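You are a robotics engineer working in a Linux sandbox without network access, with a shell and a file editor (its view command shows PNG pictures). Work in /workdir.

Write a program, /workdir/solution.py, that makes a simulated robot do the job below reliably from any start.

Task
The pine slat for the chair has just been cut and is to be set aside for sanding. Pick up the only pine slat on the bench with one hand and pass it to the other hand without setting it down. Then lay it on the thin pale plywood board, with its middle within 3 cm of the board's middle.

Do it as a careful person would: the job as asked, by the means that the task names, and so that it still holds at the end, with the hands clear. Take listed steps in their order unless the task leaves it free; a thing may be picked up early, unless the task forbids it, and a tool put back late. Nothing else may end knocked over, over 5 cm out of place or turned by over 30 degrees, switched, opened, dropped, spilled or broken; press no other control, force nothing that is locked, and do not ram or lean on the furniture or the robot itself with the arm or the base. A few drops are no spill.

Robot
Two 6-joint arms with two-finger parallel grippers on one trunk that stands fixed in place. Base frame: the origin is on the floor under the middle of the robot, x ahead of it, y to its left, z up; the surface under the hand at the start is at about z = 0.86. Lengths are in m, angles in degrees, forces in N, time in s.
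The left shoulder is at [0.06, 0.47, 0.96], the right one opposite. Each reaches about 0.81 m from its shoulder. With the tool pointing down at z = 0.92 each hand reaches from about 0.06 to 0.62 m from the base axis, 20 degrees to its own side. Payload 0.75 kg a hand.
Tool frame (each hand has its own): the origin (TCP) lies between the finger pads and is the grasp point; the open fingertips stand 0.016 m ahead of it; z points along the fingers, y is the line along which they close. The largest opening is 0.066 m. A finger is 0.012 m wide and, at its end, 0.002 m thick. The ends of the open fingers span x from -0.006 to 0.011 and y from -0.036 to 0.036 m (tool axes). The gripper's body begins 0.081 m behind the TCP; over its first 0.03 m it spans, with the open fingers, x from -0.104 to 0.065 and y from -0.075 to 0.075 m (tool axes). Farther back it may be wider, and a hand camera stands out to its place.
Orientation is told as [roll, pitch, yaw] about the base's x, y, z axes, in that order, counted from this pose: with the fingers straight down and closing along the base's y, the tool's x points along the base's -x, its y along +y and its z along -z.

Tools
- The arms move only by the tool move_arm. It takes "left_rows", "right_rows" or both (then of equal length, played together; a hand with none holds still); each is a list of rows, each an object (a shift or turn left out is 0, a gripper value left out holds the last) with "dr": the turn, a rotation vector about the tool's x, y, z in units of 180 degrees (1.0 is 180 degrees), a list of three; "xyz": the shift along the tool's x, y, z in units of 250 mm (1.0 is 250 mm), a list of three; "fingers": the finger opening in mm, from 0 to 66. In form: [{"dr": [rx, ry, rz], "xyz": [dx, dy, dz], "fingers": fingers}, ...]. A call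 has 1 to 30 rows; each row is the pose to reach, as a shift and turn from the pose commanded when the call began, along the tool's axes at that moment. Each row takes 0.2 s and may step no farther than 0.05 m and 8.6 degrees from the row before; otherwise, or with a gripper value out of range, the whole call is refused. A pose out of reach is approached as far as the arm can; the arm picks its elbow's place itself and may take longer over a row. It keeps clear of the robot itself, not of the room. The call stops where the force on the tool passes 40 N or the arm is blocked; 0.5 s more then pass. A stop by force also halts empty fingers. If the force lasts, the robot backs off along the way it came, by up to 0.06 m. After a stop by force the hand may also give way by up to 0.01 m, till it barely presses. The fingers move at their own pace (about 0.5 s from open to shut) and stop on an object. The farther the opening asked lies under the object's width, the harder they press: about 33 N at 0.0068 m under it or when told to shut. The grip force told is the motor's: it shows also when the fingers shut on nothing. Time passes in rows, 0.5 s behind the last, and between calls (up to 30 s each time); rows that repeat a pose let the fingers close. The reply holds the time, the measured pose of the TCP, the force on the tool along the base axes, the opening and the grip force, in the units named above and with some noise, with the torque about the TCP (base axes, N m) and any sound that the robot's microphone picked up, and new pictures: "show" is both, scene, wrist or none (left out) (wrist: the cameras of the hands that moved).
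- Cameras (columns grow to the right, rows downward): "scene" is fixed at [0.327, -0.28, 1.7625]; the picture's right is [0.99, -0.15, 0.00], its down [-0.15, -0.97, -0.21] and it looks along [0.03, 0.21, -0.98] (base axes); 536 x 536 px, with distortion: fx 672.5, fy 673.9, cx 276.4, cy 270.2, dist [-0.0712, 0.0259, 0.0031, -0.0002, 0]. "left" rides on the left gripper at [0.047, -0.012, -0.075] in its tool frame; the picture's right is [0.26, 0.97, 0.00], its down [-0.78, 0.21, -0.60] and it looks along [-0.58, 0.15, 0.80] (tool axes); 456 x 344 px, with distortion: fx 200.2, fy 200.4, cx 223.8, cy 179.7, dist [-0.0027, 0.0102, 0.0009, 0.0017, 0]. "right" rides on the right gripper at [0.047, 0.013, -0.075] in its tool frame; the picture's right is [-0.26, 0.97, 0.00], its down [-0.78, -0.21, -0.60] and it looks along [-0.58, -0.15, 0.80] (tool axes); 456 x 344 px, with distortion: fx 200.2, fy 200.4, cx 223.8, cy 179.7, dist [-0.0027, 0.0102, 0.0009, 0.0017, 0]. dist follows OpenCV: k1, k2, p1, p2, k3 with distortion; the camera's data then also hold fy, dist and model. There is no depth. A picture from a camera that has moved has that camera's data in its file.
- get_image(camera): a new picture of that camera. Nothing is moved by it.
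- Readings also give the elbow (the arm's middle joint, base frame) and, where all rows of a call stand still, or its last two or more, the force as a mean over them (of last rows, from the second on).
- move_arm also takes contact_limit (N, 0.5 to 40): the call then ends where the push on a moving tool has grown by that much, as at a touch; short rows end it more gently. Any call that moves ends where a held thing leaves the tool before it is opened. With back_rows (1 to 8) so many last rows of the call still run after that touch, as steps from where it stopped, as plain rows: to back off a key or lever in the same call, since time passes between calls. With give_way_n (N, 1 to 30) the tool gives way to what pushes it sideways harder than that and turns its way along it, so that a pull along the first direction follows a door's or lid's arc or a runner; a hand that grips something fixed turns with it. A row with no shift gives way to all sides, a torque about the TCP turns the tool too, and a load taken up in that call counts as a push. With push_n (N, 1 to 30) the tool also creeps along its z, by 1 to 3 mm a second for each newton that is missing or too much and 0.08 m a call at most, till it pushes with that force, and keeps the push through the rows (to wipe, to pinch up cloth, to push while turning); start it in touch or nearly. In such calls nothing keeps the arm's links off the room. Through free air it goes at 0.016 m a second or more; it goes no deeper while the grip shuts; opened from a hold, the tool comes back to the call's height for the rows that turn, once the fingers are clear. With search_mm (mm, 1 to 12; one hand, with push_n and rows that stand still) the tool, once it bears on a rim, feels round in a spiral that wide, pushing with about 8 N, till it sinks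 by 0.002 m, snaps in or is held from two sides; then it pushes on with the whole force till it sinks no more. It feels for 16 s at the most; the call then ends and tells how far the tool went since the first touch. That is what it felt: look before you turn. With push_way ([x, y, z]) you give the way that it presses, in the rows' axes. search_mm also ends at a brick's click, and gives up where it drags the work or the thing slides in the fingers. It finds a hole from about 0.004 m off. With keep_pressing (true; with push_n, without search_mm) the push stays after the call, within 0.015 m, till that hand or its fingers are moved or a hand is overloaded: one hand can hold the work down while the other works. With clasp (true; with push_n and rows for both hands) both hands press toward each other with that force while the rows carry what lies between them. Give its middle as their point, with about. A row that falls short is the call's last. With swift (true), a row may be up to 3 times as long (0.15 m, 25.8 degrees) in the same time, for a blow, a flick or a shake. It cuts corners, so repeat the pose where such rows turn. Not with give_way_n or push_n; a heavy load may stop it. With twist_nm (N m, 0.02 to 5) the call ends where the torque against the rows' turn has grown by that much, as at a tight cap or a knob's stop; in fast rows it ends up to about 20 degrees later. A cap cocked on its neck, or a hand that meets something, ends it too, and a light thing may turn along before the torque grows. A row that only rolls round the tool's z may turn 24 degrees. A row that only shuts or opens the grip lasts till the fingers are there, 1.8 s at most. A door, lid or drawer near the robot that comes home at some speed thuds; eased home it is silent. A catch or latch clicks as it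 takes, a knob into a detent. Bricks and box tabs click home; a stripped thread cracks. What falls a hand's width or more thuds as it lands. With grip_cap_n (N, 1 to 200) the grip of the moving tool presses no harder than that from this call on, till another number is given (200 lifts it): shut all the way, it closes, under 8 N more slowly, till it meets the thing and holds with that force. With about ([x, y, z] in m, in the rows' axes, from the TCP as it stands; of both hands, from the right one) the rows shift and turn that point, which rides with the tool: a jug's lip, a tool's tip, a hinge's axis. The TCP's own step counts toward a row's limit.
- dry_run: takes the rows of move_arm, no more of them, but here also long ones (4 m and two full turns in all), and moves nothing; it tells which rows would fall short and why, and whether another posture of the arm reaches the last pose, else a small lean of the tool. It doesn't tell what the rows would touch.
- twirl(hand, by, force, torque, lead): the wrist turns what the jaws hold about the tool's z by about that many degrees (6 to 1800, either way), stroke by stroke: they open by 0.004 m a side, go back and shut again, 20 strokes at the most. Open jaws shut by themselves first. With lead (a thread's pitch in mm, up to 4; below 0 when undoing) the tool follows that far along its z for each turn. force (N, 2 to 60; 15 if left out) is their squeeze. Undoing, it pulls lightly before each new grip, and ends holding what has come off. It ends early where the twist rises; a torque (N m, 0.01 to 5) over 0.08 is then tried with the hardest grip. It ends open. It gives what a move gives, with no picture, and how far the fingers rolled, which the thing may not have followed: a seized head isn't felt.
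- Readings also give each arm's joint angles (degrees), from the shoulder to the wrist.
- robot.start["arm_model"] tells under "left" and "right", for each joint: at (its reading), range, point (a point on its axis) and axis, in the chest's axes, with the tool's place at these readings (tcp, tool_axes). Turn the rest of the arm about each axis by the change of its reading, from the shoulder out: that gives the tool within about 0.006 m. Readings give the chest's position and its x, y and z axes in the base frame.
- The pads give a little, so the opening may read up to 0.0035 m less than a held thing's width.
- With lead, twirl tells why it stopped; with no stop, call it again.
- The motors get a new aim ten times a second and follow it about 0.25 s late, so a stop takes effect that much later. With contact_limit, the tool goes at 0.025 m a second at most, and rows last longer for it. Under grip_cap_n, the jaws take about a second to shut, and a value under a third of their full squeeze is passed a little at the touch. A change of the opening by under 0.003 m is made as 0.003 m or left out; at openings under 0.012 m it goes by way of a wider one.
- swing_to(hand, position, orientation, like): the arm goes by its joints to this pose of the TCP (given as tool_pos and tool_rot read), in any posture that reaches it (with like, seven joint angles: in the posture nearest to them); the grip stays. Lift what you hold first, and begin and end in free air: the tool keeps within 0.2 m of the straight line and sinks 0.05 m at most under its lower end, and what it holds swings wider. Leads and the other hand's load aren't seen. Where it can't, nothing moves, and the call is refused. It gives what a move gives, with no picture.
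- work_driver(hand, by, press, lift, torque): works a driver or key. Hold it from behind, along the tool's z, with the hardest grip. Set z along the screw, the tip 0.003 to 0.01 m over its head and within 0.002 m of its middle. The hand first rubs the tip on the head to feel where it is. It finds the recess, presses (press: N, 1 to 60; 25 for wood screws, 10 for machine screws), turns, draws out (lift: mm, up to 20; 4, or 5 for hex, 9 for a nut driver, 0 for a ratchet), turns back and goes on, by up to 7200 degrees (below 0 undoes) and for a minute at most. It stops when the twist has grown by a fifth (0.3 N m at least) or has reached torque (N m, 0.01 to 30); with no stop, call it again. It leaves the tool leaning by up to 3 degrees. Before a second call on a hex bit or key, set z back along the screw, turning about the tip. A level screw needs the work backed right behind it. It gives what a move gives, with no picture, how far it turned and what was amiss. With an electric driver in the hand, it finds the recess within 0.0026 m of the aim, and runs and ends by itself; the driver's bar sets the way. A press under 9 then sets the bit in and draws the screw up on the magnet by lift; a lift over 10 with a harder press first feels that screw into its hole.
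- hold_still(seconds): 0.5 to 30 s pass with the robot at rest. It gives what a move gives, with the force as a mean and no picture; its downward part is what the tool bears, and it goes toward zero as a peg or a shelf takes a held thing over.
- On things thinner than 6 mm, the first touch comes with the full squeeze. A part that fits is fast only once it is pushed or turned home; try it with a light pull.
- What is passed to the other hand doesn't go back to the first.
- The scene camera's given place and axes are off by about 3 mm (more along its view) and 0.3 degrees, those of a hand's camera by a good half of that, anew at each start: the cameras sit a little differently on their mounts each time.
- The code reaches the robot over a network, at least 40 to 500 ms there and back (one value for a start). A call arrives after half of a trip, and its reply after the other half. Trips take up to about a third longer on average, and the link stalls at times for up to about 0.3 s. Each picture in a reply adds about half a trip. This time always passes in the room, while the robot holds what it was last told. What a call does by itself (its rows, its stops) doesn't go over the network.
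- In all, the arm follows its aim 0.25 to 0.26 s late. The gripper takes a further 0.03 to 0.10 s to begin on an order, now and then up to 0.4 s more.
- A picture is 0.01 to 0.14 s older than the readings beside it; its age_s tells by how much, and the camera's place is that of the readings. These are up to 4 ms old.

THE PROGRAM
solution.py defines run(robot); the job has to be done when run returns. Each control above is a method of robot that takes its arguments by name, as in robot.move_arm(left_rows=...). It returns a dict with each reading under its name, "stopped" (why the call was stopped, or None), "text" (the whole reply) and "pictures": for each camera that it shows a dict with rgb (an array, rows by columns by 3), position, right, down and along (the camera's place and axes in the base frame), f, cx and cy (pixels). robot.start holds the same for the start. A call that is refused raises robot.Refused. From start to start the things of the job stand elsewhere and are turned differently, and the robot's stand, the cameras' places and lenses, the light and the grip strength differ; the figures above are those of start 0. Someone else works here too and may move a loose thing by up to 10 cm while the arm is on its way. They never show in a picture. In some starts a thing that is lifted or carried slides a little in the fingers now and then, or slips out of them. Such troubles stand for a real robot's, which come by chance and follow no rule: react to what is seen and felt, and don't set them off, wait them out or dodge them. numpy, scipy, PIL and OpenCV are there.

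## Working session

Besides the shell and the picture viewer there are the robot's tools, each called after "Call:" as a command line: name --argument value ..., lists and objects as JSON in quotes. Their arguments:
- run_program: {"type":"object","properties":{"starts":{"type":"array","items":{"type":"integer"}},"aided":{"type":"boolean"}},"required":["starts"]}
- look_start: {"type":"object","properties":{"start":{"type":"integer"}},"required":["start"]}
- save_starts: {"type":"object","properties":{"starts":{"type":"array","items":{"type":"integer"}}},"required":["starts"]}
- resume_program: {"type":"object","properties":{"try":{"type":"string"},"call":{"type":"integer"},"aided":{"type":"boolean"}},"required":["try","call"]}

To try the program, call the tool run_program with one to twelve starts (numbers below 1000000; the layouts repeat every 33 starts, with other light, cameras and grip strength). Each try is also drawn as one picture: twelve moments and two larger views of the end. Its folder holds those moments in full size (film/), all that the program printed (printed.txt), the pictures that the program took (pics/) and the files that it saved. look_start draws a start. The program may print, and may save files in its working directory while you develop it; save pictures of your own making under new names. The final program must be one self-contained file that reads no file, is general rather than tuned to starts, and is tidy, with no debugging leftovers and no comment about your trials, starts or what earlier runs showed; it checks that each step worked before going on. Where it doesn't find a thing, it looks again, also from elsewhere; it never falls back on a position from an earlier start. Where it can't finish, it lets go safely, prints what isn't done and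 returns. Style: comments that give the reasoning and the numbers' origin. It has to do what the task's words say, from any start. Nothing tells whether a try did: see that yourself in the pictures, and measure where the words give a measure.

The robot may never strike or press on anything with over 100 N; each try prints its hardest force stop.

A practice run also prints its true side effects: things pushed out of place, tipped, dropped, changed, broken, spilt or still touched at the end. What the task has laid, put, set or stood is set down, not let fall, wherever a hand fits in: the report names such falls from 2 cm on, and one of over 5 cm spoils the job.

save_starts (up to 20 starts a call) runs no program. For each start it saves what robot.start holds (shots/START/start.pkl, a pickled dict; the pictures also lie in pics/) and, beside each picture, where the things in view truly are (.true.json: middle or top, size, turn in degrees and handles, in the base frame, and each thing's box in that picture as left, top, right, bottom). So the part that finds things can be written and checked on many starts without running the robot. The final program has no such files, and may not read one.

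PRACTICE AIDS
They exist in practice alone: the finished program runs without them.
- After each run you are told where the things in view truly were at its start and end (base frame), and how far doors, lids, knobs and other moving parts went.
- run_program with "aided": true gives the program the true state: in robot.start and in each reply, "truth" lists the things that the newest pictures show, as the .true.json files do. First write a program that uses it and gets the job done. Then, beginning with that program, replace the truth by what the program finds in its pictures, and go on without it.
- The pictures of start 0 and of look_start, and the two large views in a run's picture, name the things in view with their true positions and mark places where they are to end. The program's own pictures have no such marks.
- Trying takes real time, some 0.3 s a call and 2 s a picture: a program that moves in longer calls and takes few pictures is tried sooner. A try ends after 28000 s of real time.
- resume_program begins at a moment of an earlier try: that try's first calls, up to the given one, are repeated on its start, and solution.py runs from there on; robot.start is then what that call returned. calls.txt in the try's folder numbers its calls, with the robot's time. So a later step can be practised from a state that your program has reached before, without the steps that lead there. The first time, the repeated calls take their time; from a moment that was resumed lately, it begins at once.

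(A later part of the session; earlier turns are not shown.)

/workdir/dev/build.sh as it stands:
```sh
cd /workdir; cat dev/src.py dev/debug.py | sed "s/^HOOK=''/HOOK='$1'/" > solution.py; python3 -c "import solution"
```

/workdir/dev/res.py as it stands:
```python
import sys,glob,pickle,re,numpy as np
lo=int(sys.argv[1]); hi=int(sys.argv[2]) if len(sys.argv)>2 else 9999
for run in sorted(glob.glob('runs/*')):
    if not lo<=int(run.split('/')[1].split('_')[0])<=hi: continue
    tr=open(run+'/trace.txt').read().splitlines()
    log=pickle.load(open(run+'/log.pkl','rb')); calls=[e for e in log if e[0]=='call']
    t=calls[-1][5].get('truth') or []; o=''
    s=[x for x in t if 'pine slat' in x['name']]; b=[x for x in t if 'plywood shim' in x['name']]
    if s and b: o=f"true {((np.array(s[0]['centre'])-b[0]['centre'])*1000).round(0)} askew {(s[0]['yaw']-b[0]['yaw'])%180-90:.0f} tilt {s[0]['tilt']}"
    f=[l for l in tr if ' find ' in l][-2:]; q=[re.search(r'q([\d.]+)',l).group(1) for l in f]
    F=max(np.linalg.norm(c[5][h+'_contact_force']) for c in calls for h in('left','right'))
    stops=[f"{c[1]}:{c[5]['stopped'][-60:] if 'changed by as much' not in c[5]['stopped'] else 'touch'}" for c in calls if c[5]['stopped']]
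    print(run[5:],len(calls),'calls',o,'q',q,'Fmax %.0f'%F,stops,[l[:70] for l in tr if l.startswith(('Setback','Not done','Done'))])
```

Call:
run_program --starts '[222,223,224,225,226,227,228,229,230,231,232]'

```text
start 222: the program ran to its end; ended at 108 s after 48 calls; force stops 0; side effects: none; picture: runs/029_start222/film.png
truly, at the start (base frame, m): rough cut pine slat middle [0.53, -0.159, 0.87], turned -22.0 degrees; plywood shim middle [0.414, 0.065, 0.864], turned -114.0 degrees; spare clamp pad middle [0.475, 0.238, 0.974], turned -65.0 degrees; lacing cord middle [0.701, -0.662, 0.863]; pine offcut middle [0.665, -0.85, 0.87], turned -70.0 degrees; white pail middle [0.58, 0.278, 0.903], turned -90.0 degrees; filler tub lid middle [0.582, 0.415, 0.972], turned -60.0 degrees; pine offcut middle [0.675, -0.92, 0.87], turned -125.0 degrees; wood filler tub middle [0.582, 0.415, 0.917], turned -60.0 degrees; alcohol bottle cap middle [0.56, 0.525, 1.014], turned -55.0 degrees
truly, at the end (base frame, m): rough cut pine slat middle [0.412, 0.064, 0.879], turned 168.0 degrees; plywood shim middle [0.414, 0.065, 0.864], turned -114.0 degrees; spare clamp pad middle [0.475, 0.238, 0.974], turned -65.0 degrees; alcohol bottle cap middle [0.56, 0.525, 1.014], turned -55.0 degrees; filler tub lid middle [0.582, 0.415, 0.972], turned -60.0 degrees; rubbing alcohol bottle middle [0.56, 0.525, 0.939], turned -55.0 degrees; wood filler tub middle [0.582, 0.415, 0.917], turned -60.0 degrees; toolbox latch middle [0.563, 0.643, 1.009], turned to 0.0 degrees (shut 0.0, open 100.0); white pail middle [0.58, 0.278, 0.903], turned -90.0 degrees; bar clamp middle [0.687, 0.421, 1.029], turned 39.0 degrees; bar clamp jaw middle [0.679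, 0.415, 0.934], slid to -0.0006 (shut -0.016, open 0.227); blue spray bottle middle [0.644, 0.563, 0.976], turned -166.0 degrees; white spray bottle middle [0.686, 0.491, 0.994], turned -128.0 degrees; bar clamp middle [0.707, 0.397, 1.027], turned 35.0 degrees; bar clamp jaw middle [0.698, 0.391, 0.928], slid to -0.0006 (shut -0.01, open 0.23); toolbox lid middle [0.569, 0.75, 1.049], turned to -0.0 degrees (shut 0.0, open 105.0)
truly, parts that move: toolbox latch turns from 0 (shut) to 100 (open) degrees: 0 at the start, 0 to 0 on the way, 0 at the end; bar clamp jaw slides from -16 (shut) to 227 (open) mm: -0.6 at the start, -0.6 to -0.6 on the way, -0.6 at the end; white spray bottle trigger turns from 0 (shut) to 22 (open) degrees: -0 at the start, -0 to -0 on the way, -0 at the end; bar clamp screw handle turns from -180 (shut) to 1440 (open) degrees: 0 at the start, 0 to 0 on the way, 0 at the end; toolbox handle turns from 0 (shut) to 90 (open) degrees: -0 at the start, -0 to -0 on the way, -0 at the end; blue spray bottle trigger turns from 0 (shut) to 22 (open) degrees: -0 at the start, -0 to -0 on the way, -0 at the end; bar clamp jaw slides from -10 (shut) to 230 (open) mm: -0.6 at the start, -0.6 to -0.6 on the way, -0.6 at the end; toolbox lid turns from 0 (shut) to 105 (open) degrees: -0 at the start, -0 to -0 on the way, -0 at the end
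Done: the slat has been passed and lies on the middle of the board.

start 223: the program ran to its end; ended at 100 s after 45 calls; force stops 0; side effects: none; picture: runs/029_start223/film.png
truly, at the start (base frame, m): rough cut pine slat middle [0.47, -0.166, 0.87], turned -22.0 degrees; plywood shim middle [0.413, 0.015, 0.864], turned -93.0 degrees; spare clamp pad middle [0.525, 0.188, 0.974], turned -65.0 degrees; white pail middle [0.63, 0.228, 0.903], turned -90.0 degrees; steel lacing needle middle [0.629, -0.618, 0.863], turned 90.0 degrees; filler tub lid middle [0.632, 0.365, 0.972], turned -60.0 degrees; wood filler tub middle [0.632, 0.365, 0.917], turned -60.0 degrees; rubbing alcohol bottle middle [0.61, 0.475, 0.939], turned -55.0 degrees
truly, at the end (base frame, m): rough cut pine slat middle [0.411, 0.015, 0.879], turned -167.0 degrees; plywood shim middle [0.411, 0.023, 0.864], turned -94.0 degrees; spare clamp pad middle [0.525, 0.188, 0.974], turned -65.0 degrees; filler tub lid middle [0.632, 0.365, 0.972], turned -60.0 degrees; rubbing alcohol bottle middle [0.61, 0.475, 0.939], turned -55.0 degrees; wood filler tub middle [0.632, 0.365, 0.917], turned -60.0 degrees; white pail middle [0.63, 0.228, 0.903], turned -90.0 degrees
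truly, parts that move: toolbox latch turns from 0 (shut) to 100 (open) degrees: 0 at the start, 0 to 0 on the way, 0 at the end; toolbox handle turns from 0 (shut) to 90 (open) degrees: -0 at the start, -0 to -0 on the way, -0 at the end; toolbox lid turns from 0 (shut) to 105 (open) degrees: -0 at the start, -0 to -0 on the way, -0 at the end
Done: the slat has been passed and lies on the middle of the board.

start 224: the program ran to its end; ended at 140 s after 64 calls; force stops 0; side effects: none; picture: runs/029_start224/film.png
truly, at the start (base frame, m): rough cut pine slat middle [0.599, -0.216, 0.87], turned -22.0 degrees; plywood shim middle [0.535, 0.005, 0.864], turned -124.0 degrees; spare clamp pad middle [0.575, 0.188, 0.974], turned -65.0 degrees; steel lacing needle middle [0.679, -0.618, 0.863], turned 90.0 degrees
truly, at the end (base frame, m): rough cut pine slat middle [0.539, 0.003, 0.879], turned 157.0 degrees; plywood shim middle [0.532, 0.001, 0.864], turned -123.0 degrees; spare clamp pad middle [0.575, 0.188, 0.974], turned -65.0 degrees
truly, parts that move: toolbox latch turns from 0 (shut) to 100 (open) degrees: 0 at the start, 0 to 0 on the way, 0 at the end; bar clamp jaw slides from -16 (shut) to 227 (open) mm: -0.6 at the start, -0.6 to -0.6 on the way, -0.6 at the end
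Done: the slat has been passed and lies on the middle of the board.

start 225: the program ran to its end; ended at 107 s after 51 calls; force stops 0; side effects: none; picture: runs/029_start225/film.png
truly, at the start (base frame, m): rough cut pine slat middle [0.455, -0.208, 0.87], turned -22.0 degrees; plywood shim middle [0.488, 0.017, 0.864], turned 82.0 degrees; spare clamp pad middle [0.525, 0.238, 0.974], turned -65.0 degrees; white pail middle [0.63, 0.278, 0.903], turned -90.0 degrees; filler tub lid middle [0.632, 0.415, 0.972], turned -60.0 degrees; wood filler tub middle [0.632, 0.415, 0.917], turned -60.0 degrees; lacing cord middle [0.751, -0.662, 0.863]
truly, at the end (base frame, m): rough cut pine slat middle [0.492, 0.016, 0.879], turned -177.0 degrees; plywood shim middle [0.486, 0.027, 0.864], turned 81.0 degrees; spare clamp pad middle [0.525, 0.238, 0.974], turned -65.0 degrees; white pail middle [0.63, 0.278, 0.903], turned -90.0 degrees; steel lacing needle middle [0.629, -0.568, 0.863], turned 90.0 degrees
truly, parts that move: toolbox latch turns from 0 (shut) to 100 (open) degrees: 0 at the start, 0 to 0 on the way, 0 at the end; toolbox handle turns from 0 (shut) to 90 (open) degrees: -0 at the start, -0 to -0 on the way, -0 at the end
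Done: the slat has been passed and lies on the middle of the board.

start 226: the program ran to its end; ended at 125 s after 50 calls; force stops 0; side effects: none; picture: runs/029_start226/film.png
truly, at the start (base frame, m): rough cut pine slat middle [0.52, -0.265, 0.87], turned -22.0 degrees; plywood shim middle [0.476, -0.022, 0.864], turned -107.0 degrees; spare clamp pad middle [0.525, 0.138, 0.974], turned -65.0 degrees; white pail middle [0.63, 0.178, 0.903], turned -90.0 degrees; filler tub lid middle [0.632, 0.315, 0.972], turned -60.0 degrees; wood filler tub middle [0.632, 0.315, 0.917], turned -60.0 degrees; steel lacing needle middle [0.629, -0.668, 0.863], turned 90.0 degrees; bar clamp middle [0.737, 0.321, 1.029], turned 39.0 degrees
truly, at the end (base frame, m): rough cut pine slat middle [0.469, -0.024, 0.879], turned 178.0 degrees; plywood shim middle [0.475, -0.021, 0.864], turned -107.0 degrees; spare clamp pad middle [0.525, 0.138, 0.974], turned -65.0 degrees; wood filler tub middle [0.632, 0.315, 0.917], turned -60.0 degrees
truly, parts that move: toolbox latch turns from 0 (shut) to 100 (open) degrees: 0 at the start, 0 to 0 on the way, 0 at the end; toolbox handle turns from 0 (shut) to 90 (open) degrees: -0 at the start, -0 to -0 on the way, -0 at the end; toolbox lid turns from 0 (shut) to 105 (open) degrees: -0 at the start, -0 to -0 on the way, -0 at the end; bar clamp jaw slides from -10 (shut) to 230 (open) mm: -0.6 at the start, -0.6 to -0.6 on the way, -0.6 at the end; bar clamp jaw slides from -16 (shut) to 227 (open) mm: -0.6 at the start, -0.6 to -0.6 on the way, -0.6 at the end; blue spray bottle trigger turns from 0 (shut) to 22 (open) degrees: -0 at the start, -0 to -0 on the way, -0 at the end
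Done: the slat has been passed and lies on the middle of the board.

start 227: the program ran to its end; ended at 113 s after 50 calls; force stops 0; side effects: none; picture: runs/029_start227/film.png
truly, at the start (base frame, m): rough cut pine slat middle [0.515, -0.163, 0.87], turned -22.0 degrees; plywood shim middle [0.499, 0.014, 0.864], turned 88.0 degrees; spare clamp pad middle [0.525, 0.187, 0.974], turned -65.0 degrees; white pail middle [0.63, 0.228, 0.903], turned -90.0 degrees; steel lacing needle middle [0.629, -0.618, 0.863], turned 90.0 degrees; filler tub lid middle [0.632, 0.365, 0.972], turned -60.0 degrees; wood filler tub middle [0.632, 0.365, 0.917], turned -60.0 degrees; grey shop rag middle [0.748, 0.034, 0.874], its own corners [[0.674, 0.095, 0.88], [0.727, 0.035, 0.861], [0.785, -0.052, 0.861], [0.824, 0.068, 0.872]], 40% lying open
truly, at the end (base frame, m): rough cut pine slat middle [0.497, 0.007, 0.879], turned -173.0 degrees; plywood shim middle [0.498, 0.015, 0.864], turned 88.0 degrees; spare clamp pad middle [0.525, 0.187, 0.974], turned -65.0 degrees; white pail middle [0.63, 0.228, 0.903], turned -90.0 degrees
truly, parts that move: toolbox latch turns from 0 (shut) to 100 (open) degrees: 0 at the start, 0 to 0 on the way, 0 at the end; toolbox handle turns from 0 (shut) to 90 (open) degrees: -0 at the start, -0 to -0 on the way, -0 at the end; toolbox lid turns from 0 (shut) to 105 (open) degrees: -0 at the start, -0 to -0 on the way, -0 at the end
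Done: the slat has been passed and lies on the middle of the board.

start 228: the program ran to its end; ended at 94 s after 44 calls; force stops 0; side effects: none; picture: runs/029_start228/film.png
truly, at the start (base frame, m): rough cut pine slat middle [0.694, -0.2, 0.87], turned -22.0 degrees; plywood shim middle [0.438, 0.057, 0.864], turned 99.0 degrees; spare clamp pad middle [0.575, 0.188, 0.974], turned -65.0 degrees; steel lacing needle middle [0.679, -0.618, 0.863], turned 90.0 degrees; white pail middle [0.68, 0.228, 0.903], turned -90.0 degrees; filler tub lid middle [0.682, 0.365, 0.972], turned -60.0 degrees
truly, at the end (base frame, m): rough cut pine slat middle [0.449, 0.055, 0.879], turned -158.0 degrees; plywood shim middle [0.438, 0.057, 0.864], turned 99.0 degrees; spare clamp pad middle [0.575, 0.188, 0.974], turned -65.0 degrees; filler tub lid middle [0.682, 0.365, 0.972], turned -60.0 degrees; rubbing alcohol bottle middle [0.66, 0.475, 0.939], turned -55.0 degrees; wood filler tub middle [0.682, 0.365, 0.917], turned -60.0 degrees
truly, parts that move: toolbox latch turns from 0 (shut) to 100 (open) degrees: 0 at the start, 0 to 0 on the way, 0 at the end
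Done: the slat has been passed and lies on the middle of the board.

start 229: the program ran to its end; ended at 99 s after 50 calls; force stops 1, the hardest at 40 N; side effects: none; picture: runs/029_start229/film.png
truly, at the start (base frame, m): rough cut pine slat middle [0.459, -0.195, 0.87], turned -22.0 degrees; plywood shim middle [0.444, 0.038, 0.864], turned 81.0 degrees; spare clamp pad middle [0.475, 0.188, 0.974], turned -65.0 degrees; filler tub lid middle [0.582, 0.365, 0.972], turned -60.0 degrees; white pail middle [0.58, 0.228, 0.903], turned -90.0 degrees; wood filler tub middle [0.582, 0.365, 0.917], turned -60.0 degrees; grey shop rag middle [0.698, 0.034, 0.874], its own corners [[0.624, 0.096, 0.88], [0.677, 0.035, 0.861], [0.735, -0.052, 0.861], [0.774, 0.068, 0.872]], 40% lying open
truly, at the end (base frame, m): rough cut pine slat middle [0.446, 0.029, 0.879], turned -175.0 degrees; plywood shim middle [0.444, 0.028, 0.864], turned 82.0 degrees; spare clamp pad middle [0.475, 0.188, 0.974], turned -65.0 degrees; filler tub lid middle [0.582, 0.365, 0.972], turned -60.0 degrees; wood filler tub middle [0.582, 0.365, 0.917], turned -60.0 degrees; white pail middle [0.58, 0.228, 0.903], turned -90.0 degrees
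truly, parts that move: toolbox latch turns from 0 (shut) to 100 (open) degrees: 0 at the start, 0 to 0 on the way, 0 at the end; blue spray bottle trigger turns from 0 (shut) to 22 (open) degrees: -0 at the start, -0 to -0 on the way, -0 at the end; toolbox lid turns from 0 (shut) to 105 (open) degrees: -0 at the start, -0 to -0 on the way, -0 at the end; bar clamp jaw slides from -16 (shut) to 227 (open) mm: -0.6 at the start, -0.6 to -0.6 on the way, -0.6 at the end; bar clamp screw handle turns from -180 (shut) to 1440 (open) degrees: 0 at the start, 0 to 0 on the way, 0 at the end; bar clamp jaw slides from -10 (shut) to 230 (open) mm: -0.6 at the start, -0.6 to -0.6 on the way, -0.6 at the end; toolbox handle turns from 0 (shut) to 90 (open) degrees: -0 at the start, -0 to -0 on the way, -0 at the end
Done: the slat has been passed and lies on the middle of the board.

start 230: the program ran to its end; ended at 99 s after 46 calls; force stops 0; side effects: none; picture: runs/029_start230/film.png
truly, at the start (base frame, m): rough cut pine slat middle [0.579, -0.199, 0.87], turned -22.0 degrees; plywood shim middle [0.43, 0.032, 0.864], turned 100.0 degrees; spare clamp pad middle [0.525, 0.238, 0.974], turned -65.0 degrees; steel lacing needle middle [0.629, -0.568, 0.863], turned 90.0 degrees; white pail middle [0.63, 0.278, 0.903], turned -90.0 degrees; filler tub lid middle [0.632, 0.415, 0.972], turned -60.0 degrees; pine offcut middle [0.715, -0.85, 0.87], turned -70.0 degrees; lacing cord middle [0.751, -0.662, 0.863]; wood filler tub middle [0.632, 0.415, 0.917], turned -60.0 degrees
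truly, at the end (base frame, m): rough cut pine slat middle [0.44, 0.017, 0.879], turned -157.0 degrees; plywood shim middle [0.433, 0.026, 0.864], turned 101.0 degrees; spare clamp pad middle [0.525, 0.238, 0.974], turned -65.0 degrees; wood filler tub middle [0.632, 0.415, 0.917], turned -60.0 degrees; white pail middle [0.63, 0.278, 0.903], turned -90.0 degrees
truly, parts that move: toolbox latch turns from 0 (shut) to 100 (open) degrees: 0 at the start, 0 to 0 on the way, 0 at the end; toolbox handle turns from 0 (shut) to 90 (open) degrees: -0 at the start, -0 to -0 on the way, -0 at the end
Done: the slat has been passed and lies on the middle of the board.

start 231: the program ran to its end; ended at 89 s after 43 calls; force stops 0; side effects: none; picture: runs/029_start231/film.png
truly, at the start (base frame, m): rough cut pine slat middle [0.436, -0.231, 0.87], turned -22.0 degrees; plywood shim middle [0.411, -0.032, 0.864], turned 74.0 degrees; spare clamp pad middle [0.475, 0.138, 0.974], turned -65.0 degrees; white pail middle [0.58, 0.178, 0.903], turned -90.0 degrees; filler tub lid middle [0.582, 0.315, 0.972], turned -60.0 degrees; wood filler tub middle [0.582, 0.315, 0.917], turned -60.0 degrees; rubbing alcohol bottle middle [0.56, 0.425, 0.939], turned -55.0 degrees; bar clamp middle [0.687, 0.321, 1.029], turned 39.0 degrees; bar clamp jaw middle [0.679, 0.315, 0.934], slid to -0.0006 (shut -0.016, open 0.227); bar clamp middle [0.707, 0.297, 1.027], turned 35.0 degrees; bar clamp jaw middle [0.698, 0.291, 0.928], slid to -0.0006 (shut -0.01, open 0.23); grey shop rag middle [0.698, -0.016, 0.874], its own corners [[0.624, 0.046, 0.88], [0.677, -0.015, 0.861], [0.735, -0.102, 0.861], [0.774, 0.018, 0.872]], 40% lying open; bar clamp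 screw handle middle [0.713, 0.343, 0.983], turned to 0.0 degrees (shut -180.0, open 1440.0)
truly, at the end (base frame, m): rough cut pine slat middle [0.413, -0.037, 0.879], turned 177.0 degrees; plywood shim middle [0.411, -0.032, 0.864], turned 74.0 degrees; filler tub lid middle [0.582, 0.315, 0.972], turned -60.0 degrees; spare clamp pad middle [0.475, 0.138, 0.974], turned -65.0 degrees; wood filler tub middle [0.582, 0.315, 0.917], turned -60.0 degrees; white pail middle [0.58, 0.178, 0.903], turned -90.0 degrees
truly, parts that move: bar clamp jaw slides from -16 (shut) to 227 (open) mm: -0.6 at the start, -0.6 to -0.6 on the way, -0.6 at the end; bar clamp jaw slides from -10 (shut) to 230 (open) mm: -0.6 at the start, -0.6 to -0.6 on the way, -0.6 at the end; bar clamp screw handle turns from -180 (shut) to 1440 (open) degrees: 0 at the start, 0 to 0 on the way, 0 at the end; toolbox latch turns from 0 (shut) to 100 (open) degrees: 0 at the start, 0 to 0 on the way, 0 at the end; toolbox handle turns from 0 (shut) to 90 (open) degrees: -0 at the start, -0 to -0 on the way, -0 at the end; toolbox lid turns from 0 (shut) to 105 (open) degrees: -0 at the start, -0 to -0 on the way, -0 at the end
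Done: the slat has been passed and lies on the middle of the board.

start 232: the program ran to its end; ended at 103 s after 53 calls; force stops 0; side effects: none; picture: runs/029_start232/film.png
truly, at the start (base frame, m): rough cut pine slat middle [0.434, -0.173, 0.87], turned -22.0 degrees; plywood shim middle [0.463, 0.053, 0.864], turned 104.0 degrees; spare clamp pad middle [0.475, 0.238, 0.974], turned -65.0 degrees; white pail middle [0.58, 0.278, 0.903], turned -90.0 degrees; filler tub lid middle [0.582, 0.415, 0.972], turned -60.0 degrees; grey shop rag middle [0.698, 0.084, 0.874], its own corners [[0.624, 0.146, 0.88], [0.677, 0.085, 0.861], [0.735, -0.002, 0.861], [0.774, 0.118, 0.872]], 40% lying open; wood filler tub middle [0.582, 0.415, 0.917], turned -60.0 degrees
truly, at the end (base frame, m): rough cut pine slat middle [0.463, 0.049, 0.879], turned -151.0 degrees; plywood shim middle [0.463, 0.053, 0.864], turned 104.0 degrees; spare clamp pad middle [0.475, 0.238, 0.974], turned -65.0 degrees; filler tub lid middle [0.582, 0.415, 0.972], turned -60.0 degrees; wood filler tub middle [0.582, 0.415, 0.917], turned -60.0 degrees; white pail middle [0.58, 0.278, 0.903], turned -90.0 degrees; steel lacing needle middle [0.579, -0.568, 0.863], turned 90.0 degrees; bar clamp middle [0.687, 0.421, 1.029], turned 39.0 degrees; bar clamp middle [0.707, 0.397, 1.027], turned 35.0 degrees; bar clamp jaw middle [0.698, 0.391, 0.928], slid to -0.0006 (shut -0.01, open 0.23)
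truly, parts that move: toolbox latch turns from 0 (shut) to 100 (open) degrees: 0 at the start, 0 to 0 on the way, 0 at the end; toolbox handle turns from 0 (shut) to 90 (open) degrees: -0 at the start, -0 to -0 on the way, -0 at the end; blue spray bottle trigger turns from 0 (shut) to 22 (open) degrees: -0 at the start, -0 to -0 on the way, -0 at the end; bar clamp jaw slides from -16 (shut) to 227 (open) mm: -0.6 at the start, -0.6 to -0.6 on the way, -0.6 at the end; white spray bottle trigger turns from 0 (shut) to 22 (open) degrees: -0 at the start, -0 to -0 on the way, -0 at the end; bar clamp jaw slides from -10 (shut) to 230 (open) mm: -0.6 at the start, -0.6 to -0.6 on the way, -0.6 at the end
Done: the slat has been passed and lies on the middle of the board.
```

```bash
cd /workdir && cat runs/029_start229/calls.txt | tr '\n' ';' | cut -c1-1500; echo; cat runs/029_start229/printed.txt; ls runs/029_start229/pics | grep png | tr '\n' ' '; cat runs/029_start229/pics/$(ls runs/029_start229/pics | grep json | tail -1) | head -c 900
```

```text
1 1.4 s move_arm;2 3.8 s move_arm;3 4.5 s move_arm;4 17.0 s move_arm;5 18.6 s move_arm;6 19.4 s move_arm;7 21.6 s move_arm;8 22.4 s move_arm;9 23.5 s move_arm;10 24.4 s move_arm;11 26.1 s move_arm;12 27.0 s move_arm;13 28.1 s move_arm;14 28.9 s move_arm;15 30.1 s move_arm;16 31.6 s move_arm;17 33.6 s move_arm;18 34.4 s move_arm;19 40.2 s move_arm;20 41.5 s move_arm;21 42.3 s move_arm;22 46.2 s move_arm;23 47.0 s move_arm;24 47.8 s move_arm;25 49.6 s move_arm;26 50.4 s move_arm;27 52.0 s move_arm;28 52.8 s move_arm;29 54.0 s move_arm;30 54.7 s move_arm;31 56.7 s move_arm;32 58.3 s move_arm;33 60.0 s move_arm;34 61.4 s move_arm;35 65.0 s move_arm;36 65.8 s move_arm;37 71.0 s move_arm;38 72.4 s move_arm;39 73.2 s move_arm;40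 78.7 s move_arm;41 80.6 s move_arm;42 82.0 s move_arm;43 83.4 s move_arm;44 84.8 s move_arm;45 85.6 s move_arm;46 91.7 s move_arm;47 93.5 s move_arm;48 95.5 s move_arm;49 98.3 s move_arm;50 99.1 s move_arm;

Done: the slat has been passed and lies on the middle of the board.
000_left.png 000_right.png 000_scene.png 003_scene.png 007_right.png 009_right.png 012_right.png 014_right.png 017_right.png 022_right.png 026_right.png 030_left.png 032_left.png 035_left.png 037_left.png 045_left.png 049_scene.png 057_scene.png 064_scene.png {"position": [0.5332, -0.0082, 1.7909], "right": [-0.4377, 0.8991, 0.0], "down": [0.8851, 0.4309, -0.1758], "along": [-0.1581, -0.077, -0.9844], "f": 675.1, "cx": 276.4, "cy": 270.2, "fy": 676.5, "dist": [-0.0712, 0.0259, 0.0031, -0.0002, 0], "model": "radial", "age_s": 0.041}
```

View /workdir/runs/029_start229/film.png

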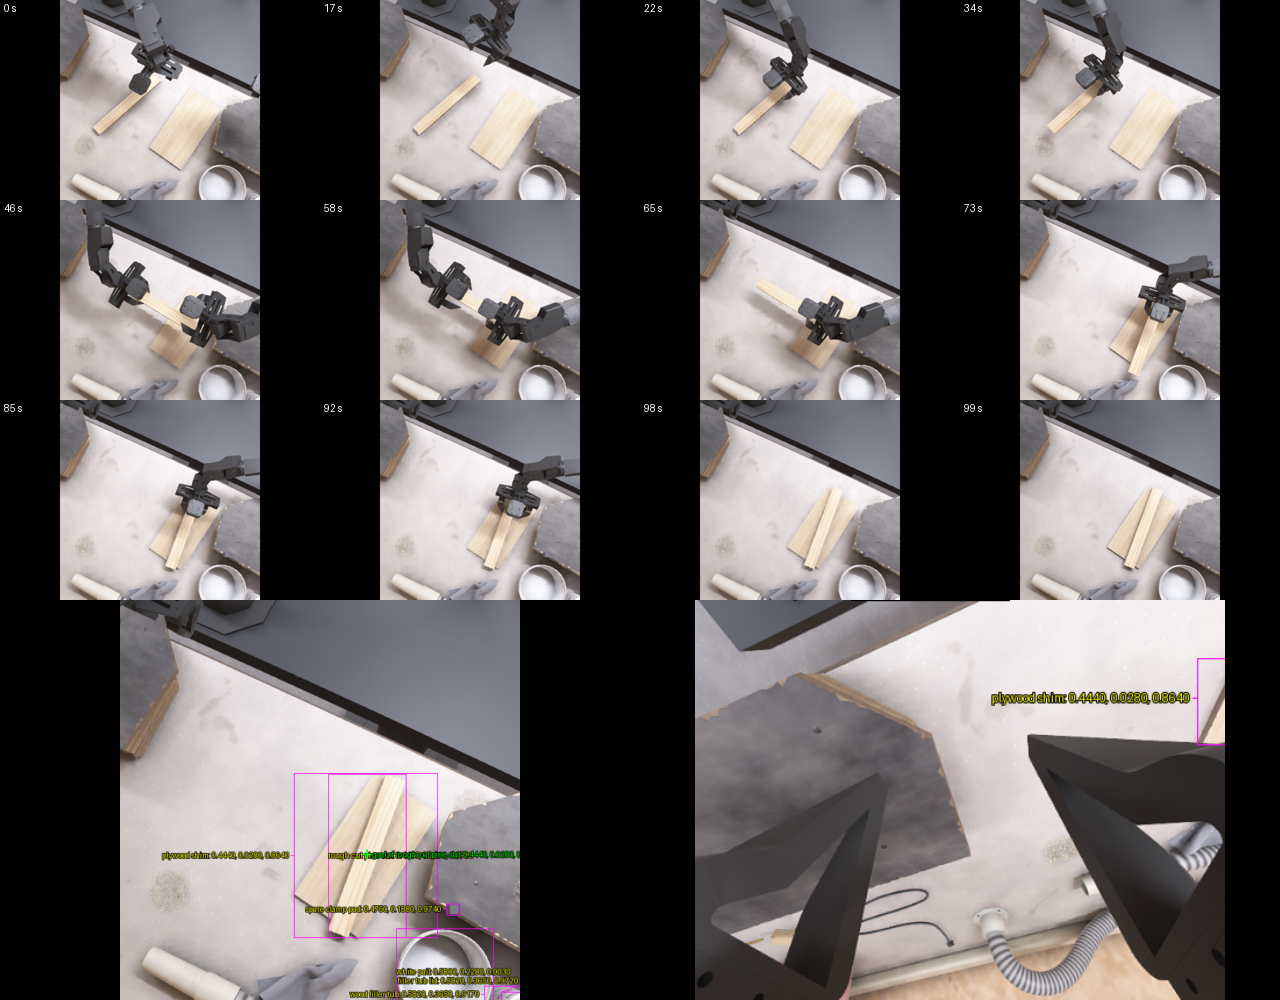

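```bash
cd /workdir && cp solution.py dev/final_v8.py && sh dev/build.sh "" && grep -n "^HOOK" solution.py
```

```text
962:HOOK=''
```

Call:
run_program --starts '[229]' --aided true

```text
start 229: the program ran to its end; ended at 97 s after 51 calls; force stops 0; side effects: none; picture: runs/030_start229/film.png
truly, at the start (base frame, m): rough cut pine slat middle [0.459, -0.195, 0.87], turned -22.0 degrees; plywood shim middle [0.444, 0.038, 0.864], turned 81.0 degrees; spare clamp pad middle [0.475, 0.188, 0.974], turned -65.0 degrees; filler tub lid middle [0.582, 0.365, 0.972], turned -60.0 degrees; white pail middle [0.58, 0.228, 0.903], turned -90.0 degrees; wood filler tub middle [0.582, 0.365, 0.917], turned -60.0 degrees; grey shop rag middle [0.698, 0.034, 0.874], its own corners [[0.624, 0.096, 0.88], [0.677, 0.035, 0.861], [0.735, -0.052, 0.861], [0.774, 0.068, 0.872]], 40% lying open
truly, at the end (base frame, m): rough cut pine slat middle [0.446, 0.029, 0.879], turned -175.0 degrees; plywood shim middle [0.445, 0.03, 0.864], turned 82.0 degrees; spare clamp pad middle [0.475, 0.188, 0.974], turned -65.0 degrees; filler tub lid middle [0.582, 0.365, 0.972], turned -60.0 degrees; wood filler tub middle [0.582, 0.365, 0.917], turned -60.0 degrees; white pail middle [0.58, 0.228, 0.903], turned -90.0 degrees
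truly, parts that move: toolbox latch turns from 0 (shut) to 100 (open) degrees: 0 at the start, 0 to 0 on the way, 0 at the end; blue spray bottle trigger turns from 0 (shut) to 22 (open) degrees: -0 at the start, -0 to -0 on the way, -0 at the end; toolbox lid turns from 0 (shut) to 105 (open) degrees: -0 at the start, -0 to -0 on the way, -0 at the end; bar clamp jaw slides from -16 (shut) to 227 (open) mm: -0.6 at the start, -0.6 to -0.6 on the way, -0.6 at the end; bar clamp screw handle turns from -180 (shut) to 1440 (open) degrees: 0 at the start, 0 to 0 on the way, 0 at the end; bar clamp jaw slides from -10 (shut) to 230 (open) mm: -0.6 at the start, -0.6 to -0.6 on the way, -0.6 at the end; toolbox handle turns from 0 (shut) to 90 (open) degrees: -0 at the start, -0 to -0 on the way, -0 at the end
hook 
Done: the slat has been passed and lies on the middle of the board.
```

```bash
cd /workdir && cp dev/final_v8.py solution.py; python3 dev/res.py 30; grep -v "refine<find" runs/030_start229/trace.txt | head -34 | cut -c1-330
```

```text
030_start229 51 calls true [ 1. -1. 15.] askew 13 tilt 0 q ['0.57', '0.68'] Fmax 29 [] ['Done: the slat has been passed and lies on the middle of the board.']
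  1 t1 rise<park Rx4 [ 329.5 -128.5 1059.2] [-0.4  0.5  0.1] F[ -7.4 -11.2  -7.9] w66.0 g0 S[0.459, -0.195, 0.87] y-22.0 t0 B[0.444, 0.038, 0.864] y81.0
  2 t4 park<survey Lx9 [ 291.9  398.9 1098. ] [-0.3  0.7  0. ] F[10.3 -3.8  7.7] w66.0 g0 Rx9 [ 294.  -397.9 1098. ] [0.3 0.3 0. ] F[11.9  3.9  6.6] w66.0 g0 S[0.459, -0.195, 0.87] y-22.0 t0
  3 scene  S[0.459, -0.195, 0.87] y-22.0 t0
  3    find scene [270. 140.   9.] q0.75 sides[75.7 74.6] ends[76.1 72.1] at[438.9  37.3 864.5] -9.0
  3    find scene [300.  38.  20.] q0.80 sides[81.6 79.8] ends[80.3 77.5] at[ 452.9 -194.4  870. ] -22.0
  4 t15 take<pick Rx8 [ 303.7 -140.8 1065.4] [  0.2 -35.4 -22.1] F[ -3.7 -14.3  -6.1] w66.0 g0 S[0.459, -0.195, 0.87] y-22.0 t0
  5 t16 take<pick Rx5 [ 310.1 -130.5  954.8] [  0.7 -35.2 -22.1] F[-1.7  1.5  6.2] w66.0 g0 S[0.459, -0.195, 0.87] y-22.0 t0
  6    fit right S take<pick sides[80.2 78.5] ends[71.  80.9] d[14.2 12.3  7.5] ypr[ 5.2 -2.8 -0.1] tcp[-166.8    3.6   82.2] [ -5.2 -32.4   0.4]
  7 t20 take<pick Rx7 [ 403.7 -163.8  921.3] [ -0.1 -37.5 -17.2] F[-2.3 -1.6  4.4] w66.0 g0 S[0.459, -0.195, 0.87] y-22.0 t0
  8    fit right S take<pick sides[79.  80.1] ends[73.3  0. ] d[ 4.7 -6.2 -3.3] ypr[-0.   0.9 -0. ] tcp[-74.5   5.   47.1] [ -0.4 -35.6   0.1]
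  9 t21 take<pick Rx1 [ 402.9 -167.9  916.9] [ -0.9 -37.4 -16.6] F[3.5 6.2 2.8] w66.0 g0 S[0.459, -0.195, 0.87] y-22.0 t0
 10    fit right S take<pick sides[78.3 80.8] ends[75.6  0. ] d[ 5.   0.  -1.4] ypr[ 0.1  0.  -0.1] tcp[-74.6   0.3  43.4] [  0.1 -35.5  -0.7]
 11 t24 take<pick Rx4 [ 415.9 -171.4  890.3] [  0.5 -37.3 -16.8] F[-0.1  2.5  6.5] w66.0 g0 S[0.459, -0.195, 0.87] y-22.0 t0
 12    fit right S take<pick sides[78.2 80. ] ends[77.6  0. ] d[ 4.3  0.7 -0.9] ypr[ 0.2 -0.2  0. ] tcp[-61.3   0.6  17.4] [ -0.4 -35.3   0.8]
 13 t25 take<pick Rx1 [ 416.1 -171.5  885.8] [  0.6 -37.5 -16.9] F[-2.   4.1 13.3] w66.0 g0 S[0.459, -0.195, 0.87] y-22.0 t0
 14    fit right S take<pick sides[78.7 79.4] ends[79.1  0. ] d[ 6.3  0.4 -0.3] ypr[ 0.1 -0.  -0.1] tcp[-63.4   0.3  14. ] [ -0.5 -35.6   0.9]
 15 t28 fingers<take Rx4 [ 417.3 -173.2  884.9] [  0.5 -37.6 -16.7] F[-2.7 -0.1  9.8] w37.9 g26 S[0.46, -0.196, 0.87] y-21.0 t1
 16 t30 pick<_hpick Rx7 [ 415.4 -176.1  949.9] [ -2.4 -36.  -15.1] F[ 1.1  1.4 -9.9] w37.4 g24 S[0.458, -0.197, 0.932] y-21.0 t4
 17 t31 pick<_hpick Rx4 [ 416.4 -174.5  973.7] [  0.5 -37.4 -17. ] F[ 2.2  1.  -8.4] w37.4 g25 S[0.459, -0.195, 0.957] y-21.0 t4
 18    fit right S regard_grip<pick sides[68.1 68.8] ends[44.  0.] d[ 4.2 -0.4 -3.4] ypr[0.2 2.7 0.2] tcp[-60.3   0.5  13.6] [ -0.  -37.7  -0.3]
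 19 t38 carry<_hcarry Rx23 [ 408.8 -135.2  991. ] [ -2.6 -38.9  91.5] F[-13.9  -6.7  -3.1] w37.4 g24 S[0.418, -0.086, 0.991] y84.0 t4
 20 t39 carry<_hcarry Rx4 [ 410.  -134.6  977. ] [ -0.6 -38.2  90.6] F[-4.7 -2.8  2.3] w37.4 g24 S[0.419, -0.085, 0.976] y85.0 t4
 21    fit right S regard_grip<hand_over sides[82.3 70.7] ends[91.6  0. ] d[3.8 0.  0.7] ypr[ 0.1 -0.  -0.1] tcp[-59.2   0.5  12.8] [ -0.2 -37.7  -0.1]
 22 t44 take<hand_over Lx15 [ 406.4   11.3 1059.3] [  1.  -33.9 -89.7] F[-13.8  13.5  -6.6] w66.0 g0 S[0.419, -0.085, 0.975] y84.0 t4
 23 t45 take<hand_over Lx1 [ 407.3    7.6 1051.8] [  0.7 -34.4 -90.2] F[ 1.3 -1.7  4.8] w66.0 g0 S[0.419, -0.086, 0.975] y84.0 t4
 24    fit left S take<hand_over sides[74.9 80.9] ends[8.2 0. ] d[14.2 16.   7.5] ypr[-5.8  1.6 -0.1] tcp[-101.7  -23.4   76.8] [  5.3 -36.6   0.2]
 25 t48 take<hand_over Lx5 [ 430.8  -28.6 1015.8] [ -0.1 -32.9 -94.8] F[-19.4  20.2  -8.4] w66.0 g0 S[0.419, -0.086, 0.975] y84.0 t4
 26    fit left S take<hand_over sides[69.1 71.3] ends[49.8  0. ] d[ 4.3 -2.  -1.1] ypr[1.1 0.9 0. ] tcp[-58.5   5.8  42.5] [ -0.7 -35.9  -0.2]
 27 t50 take<hand_over Lx1 [ 429.3  -29.6 1009. ] [ -0.7 -32.5 -94.6] F[ 11.1 -10.    6.5] w66.0 g0 S[0.419, -0.086, 0.975] y84.0 t4
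 28    fit left S take<hand_over sides[76.7 77.1] ends[44.7  0. ] d[ 4.  -0.4 -0.7] ypr[-0.3  0.7 -0. ] tcp[-57.5   4.2  36.8] [ -0.  -36.2  -0.9]
 29 t52 take<hand_over Lx4 [423.2 -39.6 981.7] [  0.1 -31.6 -94.5] F[10.1 -8.9  5.9] w66.0 g0 S[0.419, -0.086, 0.974] y84.0 t4
 30    fit left S take<hand_over sides[75.9 75.5] ends[59.7  0. ] d[ 6.9 -1.7 -0.2] ypr[-0.4  0.1 -0. ] tcp[-48.3   0.5  10.4] [  0.3 -35.5  -0. ]
 31 t55 fingers<take Lx4 [423.1 -39.8 981.2] [  0.2 -31.5 -94.6] F[ 9.4 -8.2  5.3] w37.4 g26 S[0.42, -0.086, 0.974] y84.0 t4
 32 t56 fingers<let_go Rx4 [ 409.9 -135.2  974.9] [  0.  -38.   90.2] F[-11.7  -6.3  -2.3] w66.0 g0 S[0.42, -0.086, 0.973] y84.0 t4
```

```bash
cd /workdir && cat > solution.py <<'EOF'
def run(robot):
    s = robot.start
    print(s["stopped"])
    for k in s:
        if k.startswith("right") or k == "time_s":
            print(k, s[k])
    print(s.get("truth") and [t for t in s["truth"] if "slat" in t["name"]])
    robot.move_arm(right_rows=[{"xyz": [0, 0, 0]}], show="wrist")
EOF
```

```text
(no output)
```

Call:
resume_program --try "029_start229" --call 15 --aided true

```text
start 229: the program ran to its end; ended at 31 s after 1 calls; force stops 1, the hardest at 40 N; side effects: none; picture: runs/031_start229/film.png
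truly, at the start (base frame, m): rough cut pine slat middle [0.459, -0.195, 0.87], turned -22.0 degrees; plywood shim middle [0.444, 0.038, 0.864], turned 81.0 degrees; spare clamp pad middle [0.475, 0.188, 0.974], turned -65.0 degrees; filler tub lid middle [0.582, 0.365, 0.972], turned -60.0 degrees; white pail middle [0.58, 0.228, 0.903], turned -90.0 degrees; wood filler tub middle [0.582, 0.365, 0.917], turned -60.0 degrees; grey shop rag middle [0.698, 0.034, 0.874], its own corners [[0.624, 0.096, 0.88], [0.677, 0.035, 0.861], [0.735, -0.052, 0.861], [0.774, 0.068, 0.872]], 40% lying open
truly, at the end (base frame, m): rough cut pine slat middle [0.46, -0.197, 0.87], turned -21.0 degrees; plywood shim middle [0.444, 0.038, 0.864], turned 81.0 degrees; spare clamp pad middle [0.475, 0.188, 0.974], turned -65.0 degrees; filler tub lid middle [0.582, 0.365, 0.972], turned -60.0 degrees; toolbox latch middle [0.563, 0.593, 1.009], turned to 0.0 degrees (shut 0.0, open 100.0); grey shop rag middle [0.698, 0.034, 0.874], its own corners [[0.624, 0.096, 0.88], [0.677, 0.035, 0.861], [0.735, -0.052, 0.861], [0.774, 0.068, 0.872]], 40% lying open; wood filler tub middle [0.582, 0.365, 0.917], turned -60.0 degrees; vacuum nozzle middle [0.78, -0.155, 0.887], turned -90.0 degrees; white pail middle [0.58, 0.228, 0.903], turned -90.0 degrees; blue spray bottle trigger middle [0.675, 0.52, 1.056], turned to -0.0 degrees (shut 0.0, open 22.0); blue spray bottle middle [0.644, 0.513, 0.976], turned -166.0 degrees; toolbox lid middle [0.569, 0.7, 1.049], turned to -0.0 degrees (shut 0.0, open 105.0); bar clamp middle [0.687, 0.371, 1.029], turned 39.0 degrees; bar clamp jaw middle [0.679, 0.365, 0.934], slid to -0.0006 (shut -0.016, open 0.227); white spray bottle middle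 [0.686, 0.441, 0.994], turned -128.0 degrees; bar clamp screw handle middle [0.713, 0.393, 0.983], turned to 0.0 degrees (shut -180.0, open 1440.0)
truly, parts that move: toolbox latch turns from 0 (shut) to 100 (open) degrees: 0 at the start, 0 to 0 on the way, 0 at the end; blue spray bottle trigger turns from 0 (shut) to 22 (open) degrees: -0 at the start, -0 to -0 on the way, -0 at the end; toolbox lid turns from 0 (shut) to 105 (open) degrees: -0 at the start, -0 to -0 on the way, -0 at the end; bar clamp jaw slides from -16 (shut) to 227 (open) mm: -0.6 at the start, -0.6 to -0.6 on the way, -0.6 at the end; bar clamp screw handle turns from -180 (shut) to 1440 (open) degrees: 0 at the start, 0 to 0 on the way, 0 at the end; bar clamp jaw slides from -10 (shut) to 230 (open) mm: -0.6 at the start, -0.6 to -0.6 on the way, -0.6 at the end
stopped in row 1 (right hand): the force on the tool passed its limit at 40 N (the readings are from after the stop); the commanded pose is now the measured one
time_s 30.1
right_tool_pos [0.4167, -0.1748, 0.8852]
right_tool_rot [0.5, -37.7, -17.3]
right_contact_force [0.1, -1.2, -1.6]
right_mean force [-4.25, 1.7, 13.46]
right_ft_torque [0.26, -0.12, 0.22]
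right_gripper_width 0.0449
right_grip_force 0.1
right_joint angles [54.0, 21.2, 0.0, 104.4, -47.6, 51.2, 101.0]
right_elbow [0.156, -0.337, 1.218]
right joints allow a turn about the tool's z of [70.0, -270.0]
[{'name': 'rough cut pine slat', 'centre': [0.46, -0.197, 0.87], 'size': [0.3, 0.038, 0.02], 'yaw': -21.0, 'tilt': 0, 'foot_top_z': [0.86, 0.88]}]
```

```bash
cd /workdir && cp dev/final_v8.py solution.py; ls runs | tail -3
```

```text
029_start232
030_start229
031_start229
```

```bash
cd /workdir && cmp solution.py dev/src.py && cmp solution.py runs/029_start232/solution.py && echo same && cat runs/02[789]_*/printed.txt | sort | uniq -c && python3 - <<'EOF'
import glob,cv2,json,numpy as np
tiles=[];zs=[]
for run in sorted(glob.glob('runs/02[789]_*')):
    L=[p for p in sorted(glob.glob(run+'/pics/*_left.png')) if not p.split('/')[-1].startswith('000')]
    p=L[-2]   # the taker's last look before it shuts
    im=cv2.resize(cv2.imread(p),(228,172),interpolation=cv2.INTER_AREA)
    z=json.load(open(p[:-3]+'json'))['position'][2]; zs.append(z)
    cv2.putText(im,run[-3:],(4,16),0,0.55,(0,0,255),2); tiles.append(im)
tiles+=[tiles[0]*0]*(36-len(tiles))
cv2.imwrite('dev/handover_montage.png',np.vstack([np.hstack(tiles[i:i+6]) for i in range(0,36,6)]))
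print('taker camera height',min(zs),max(zs))
EOF
```

```text
same
     33 Done: the slat has been passed and lies on the middle of the board.
taker camera height 0.9784 1.0397
```

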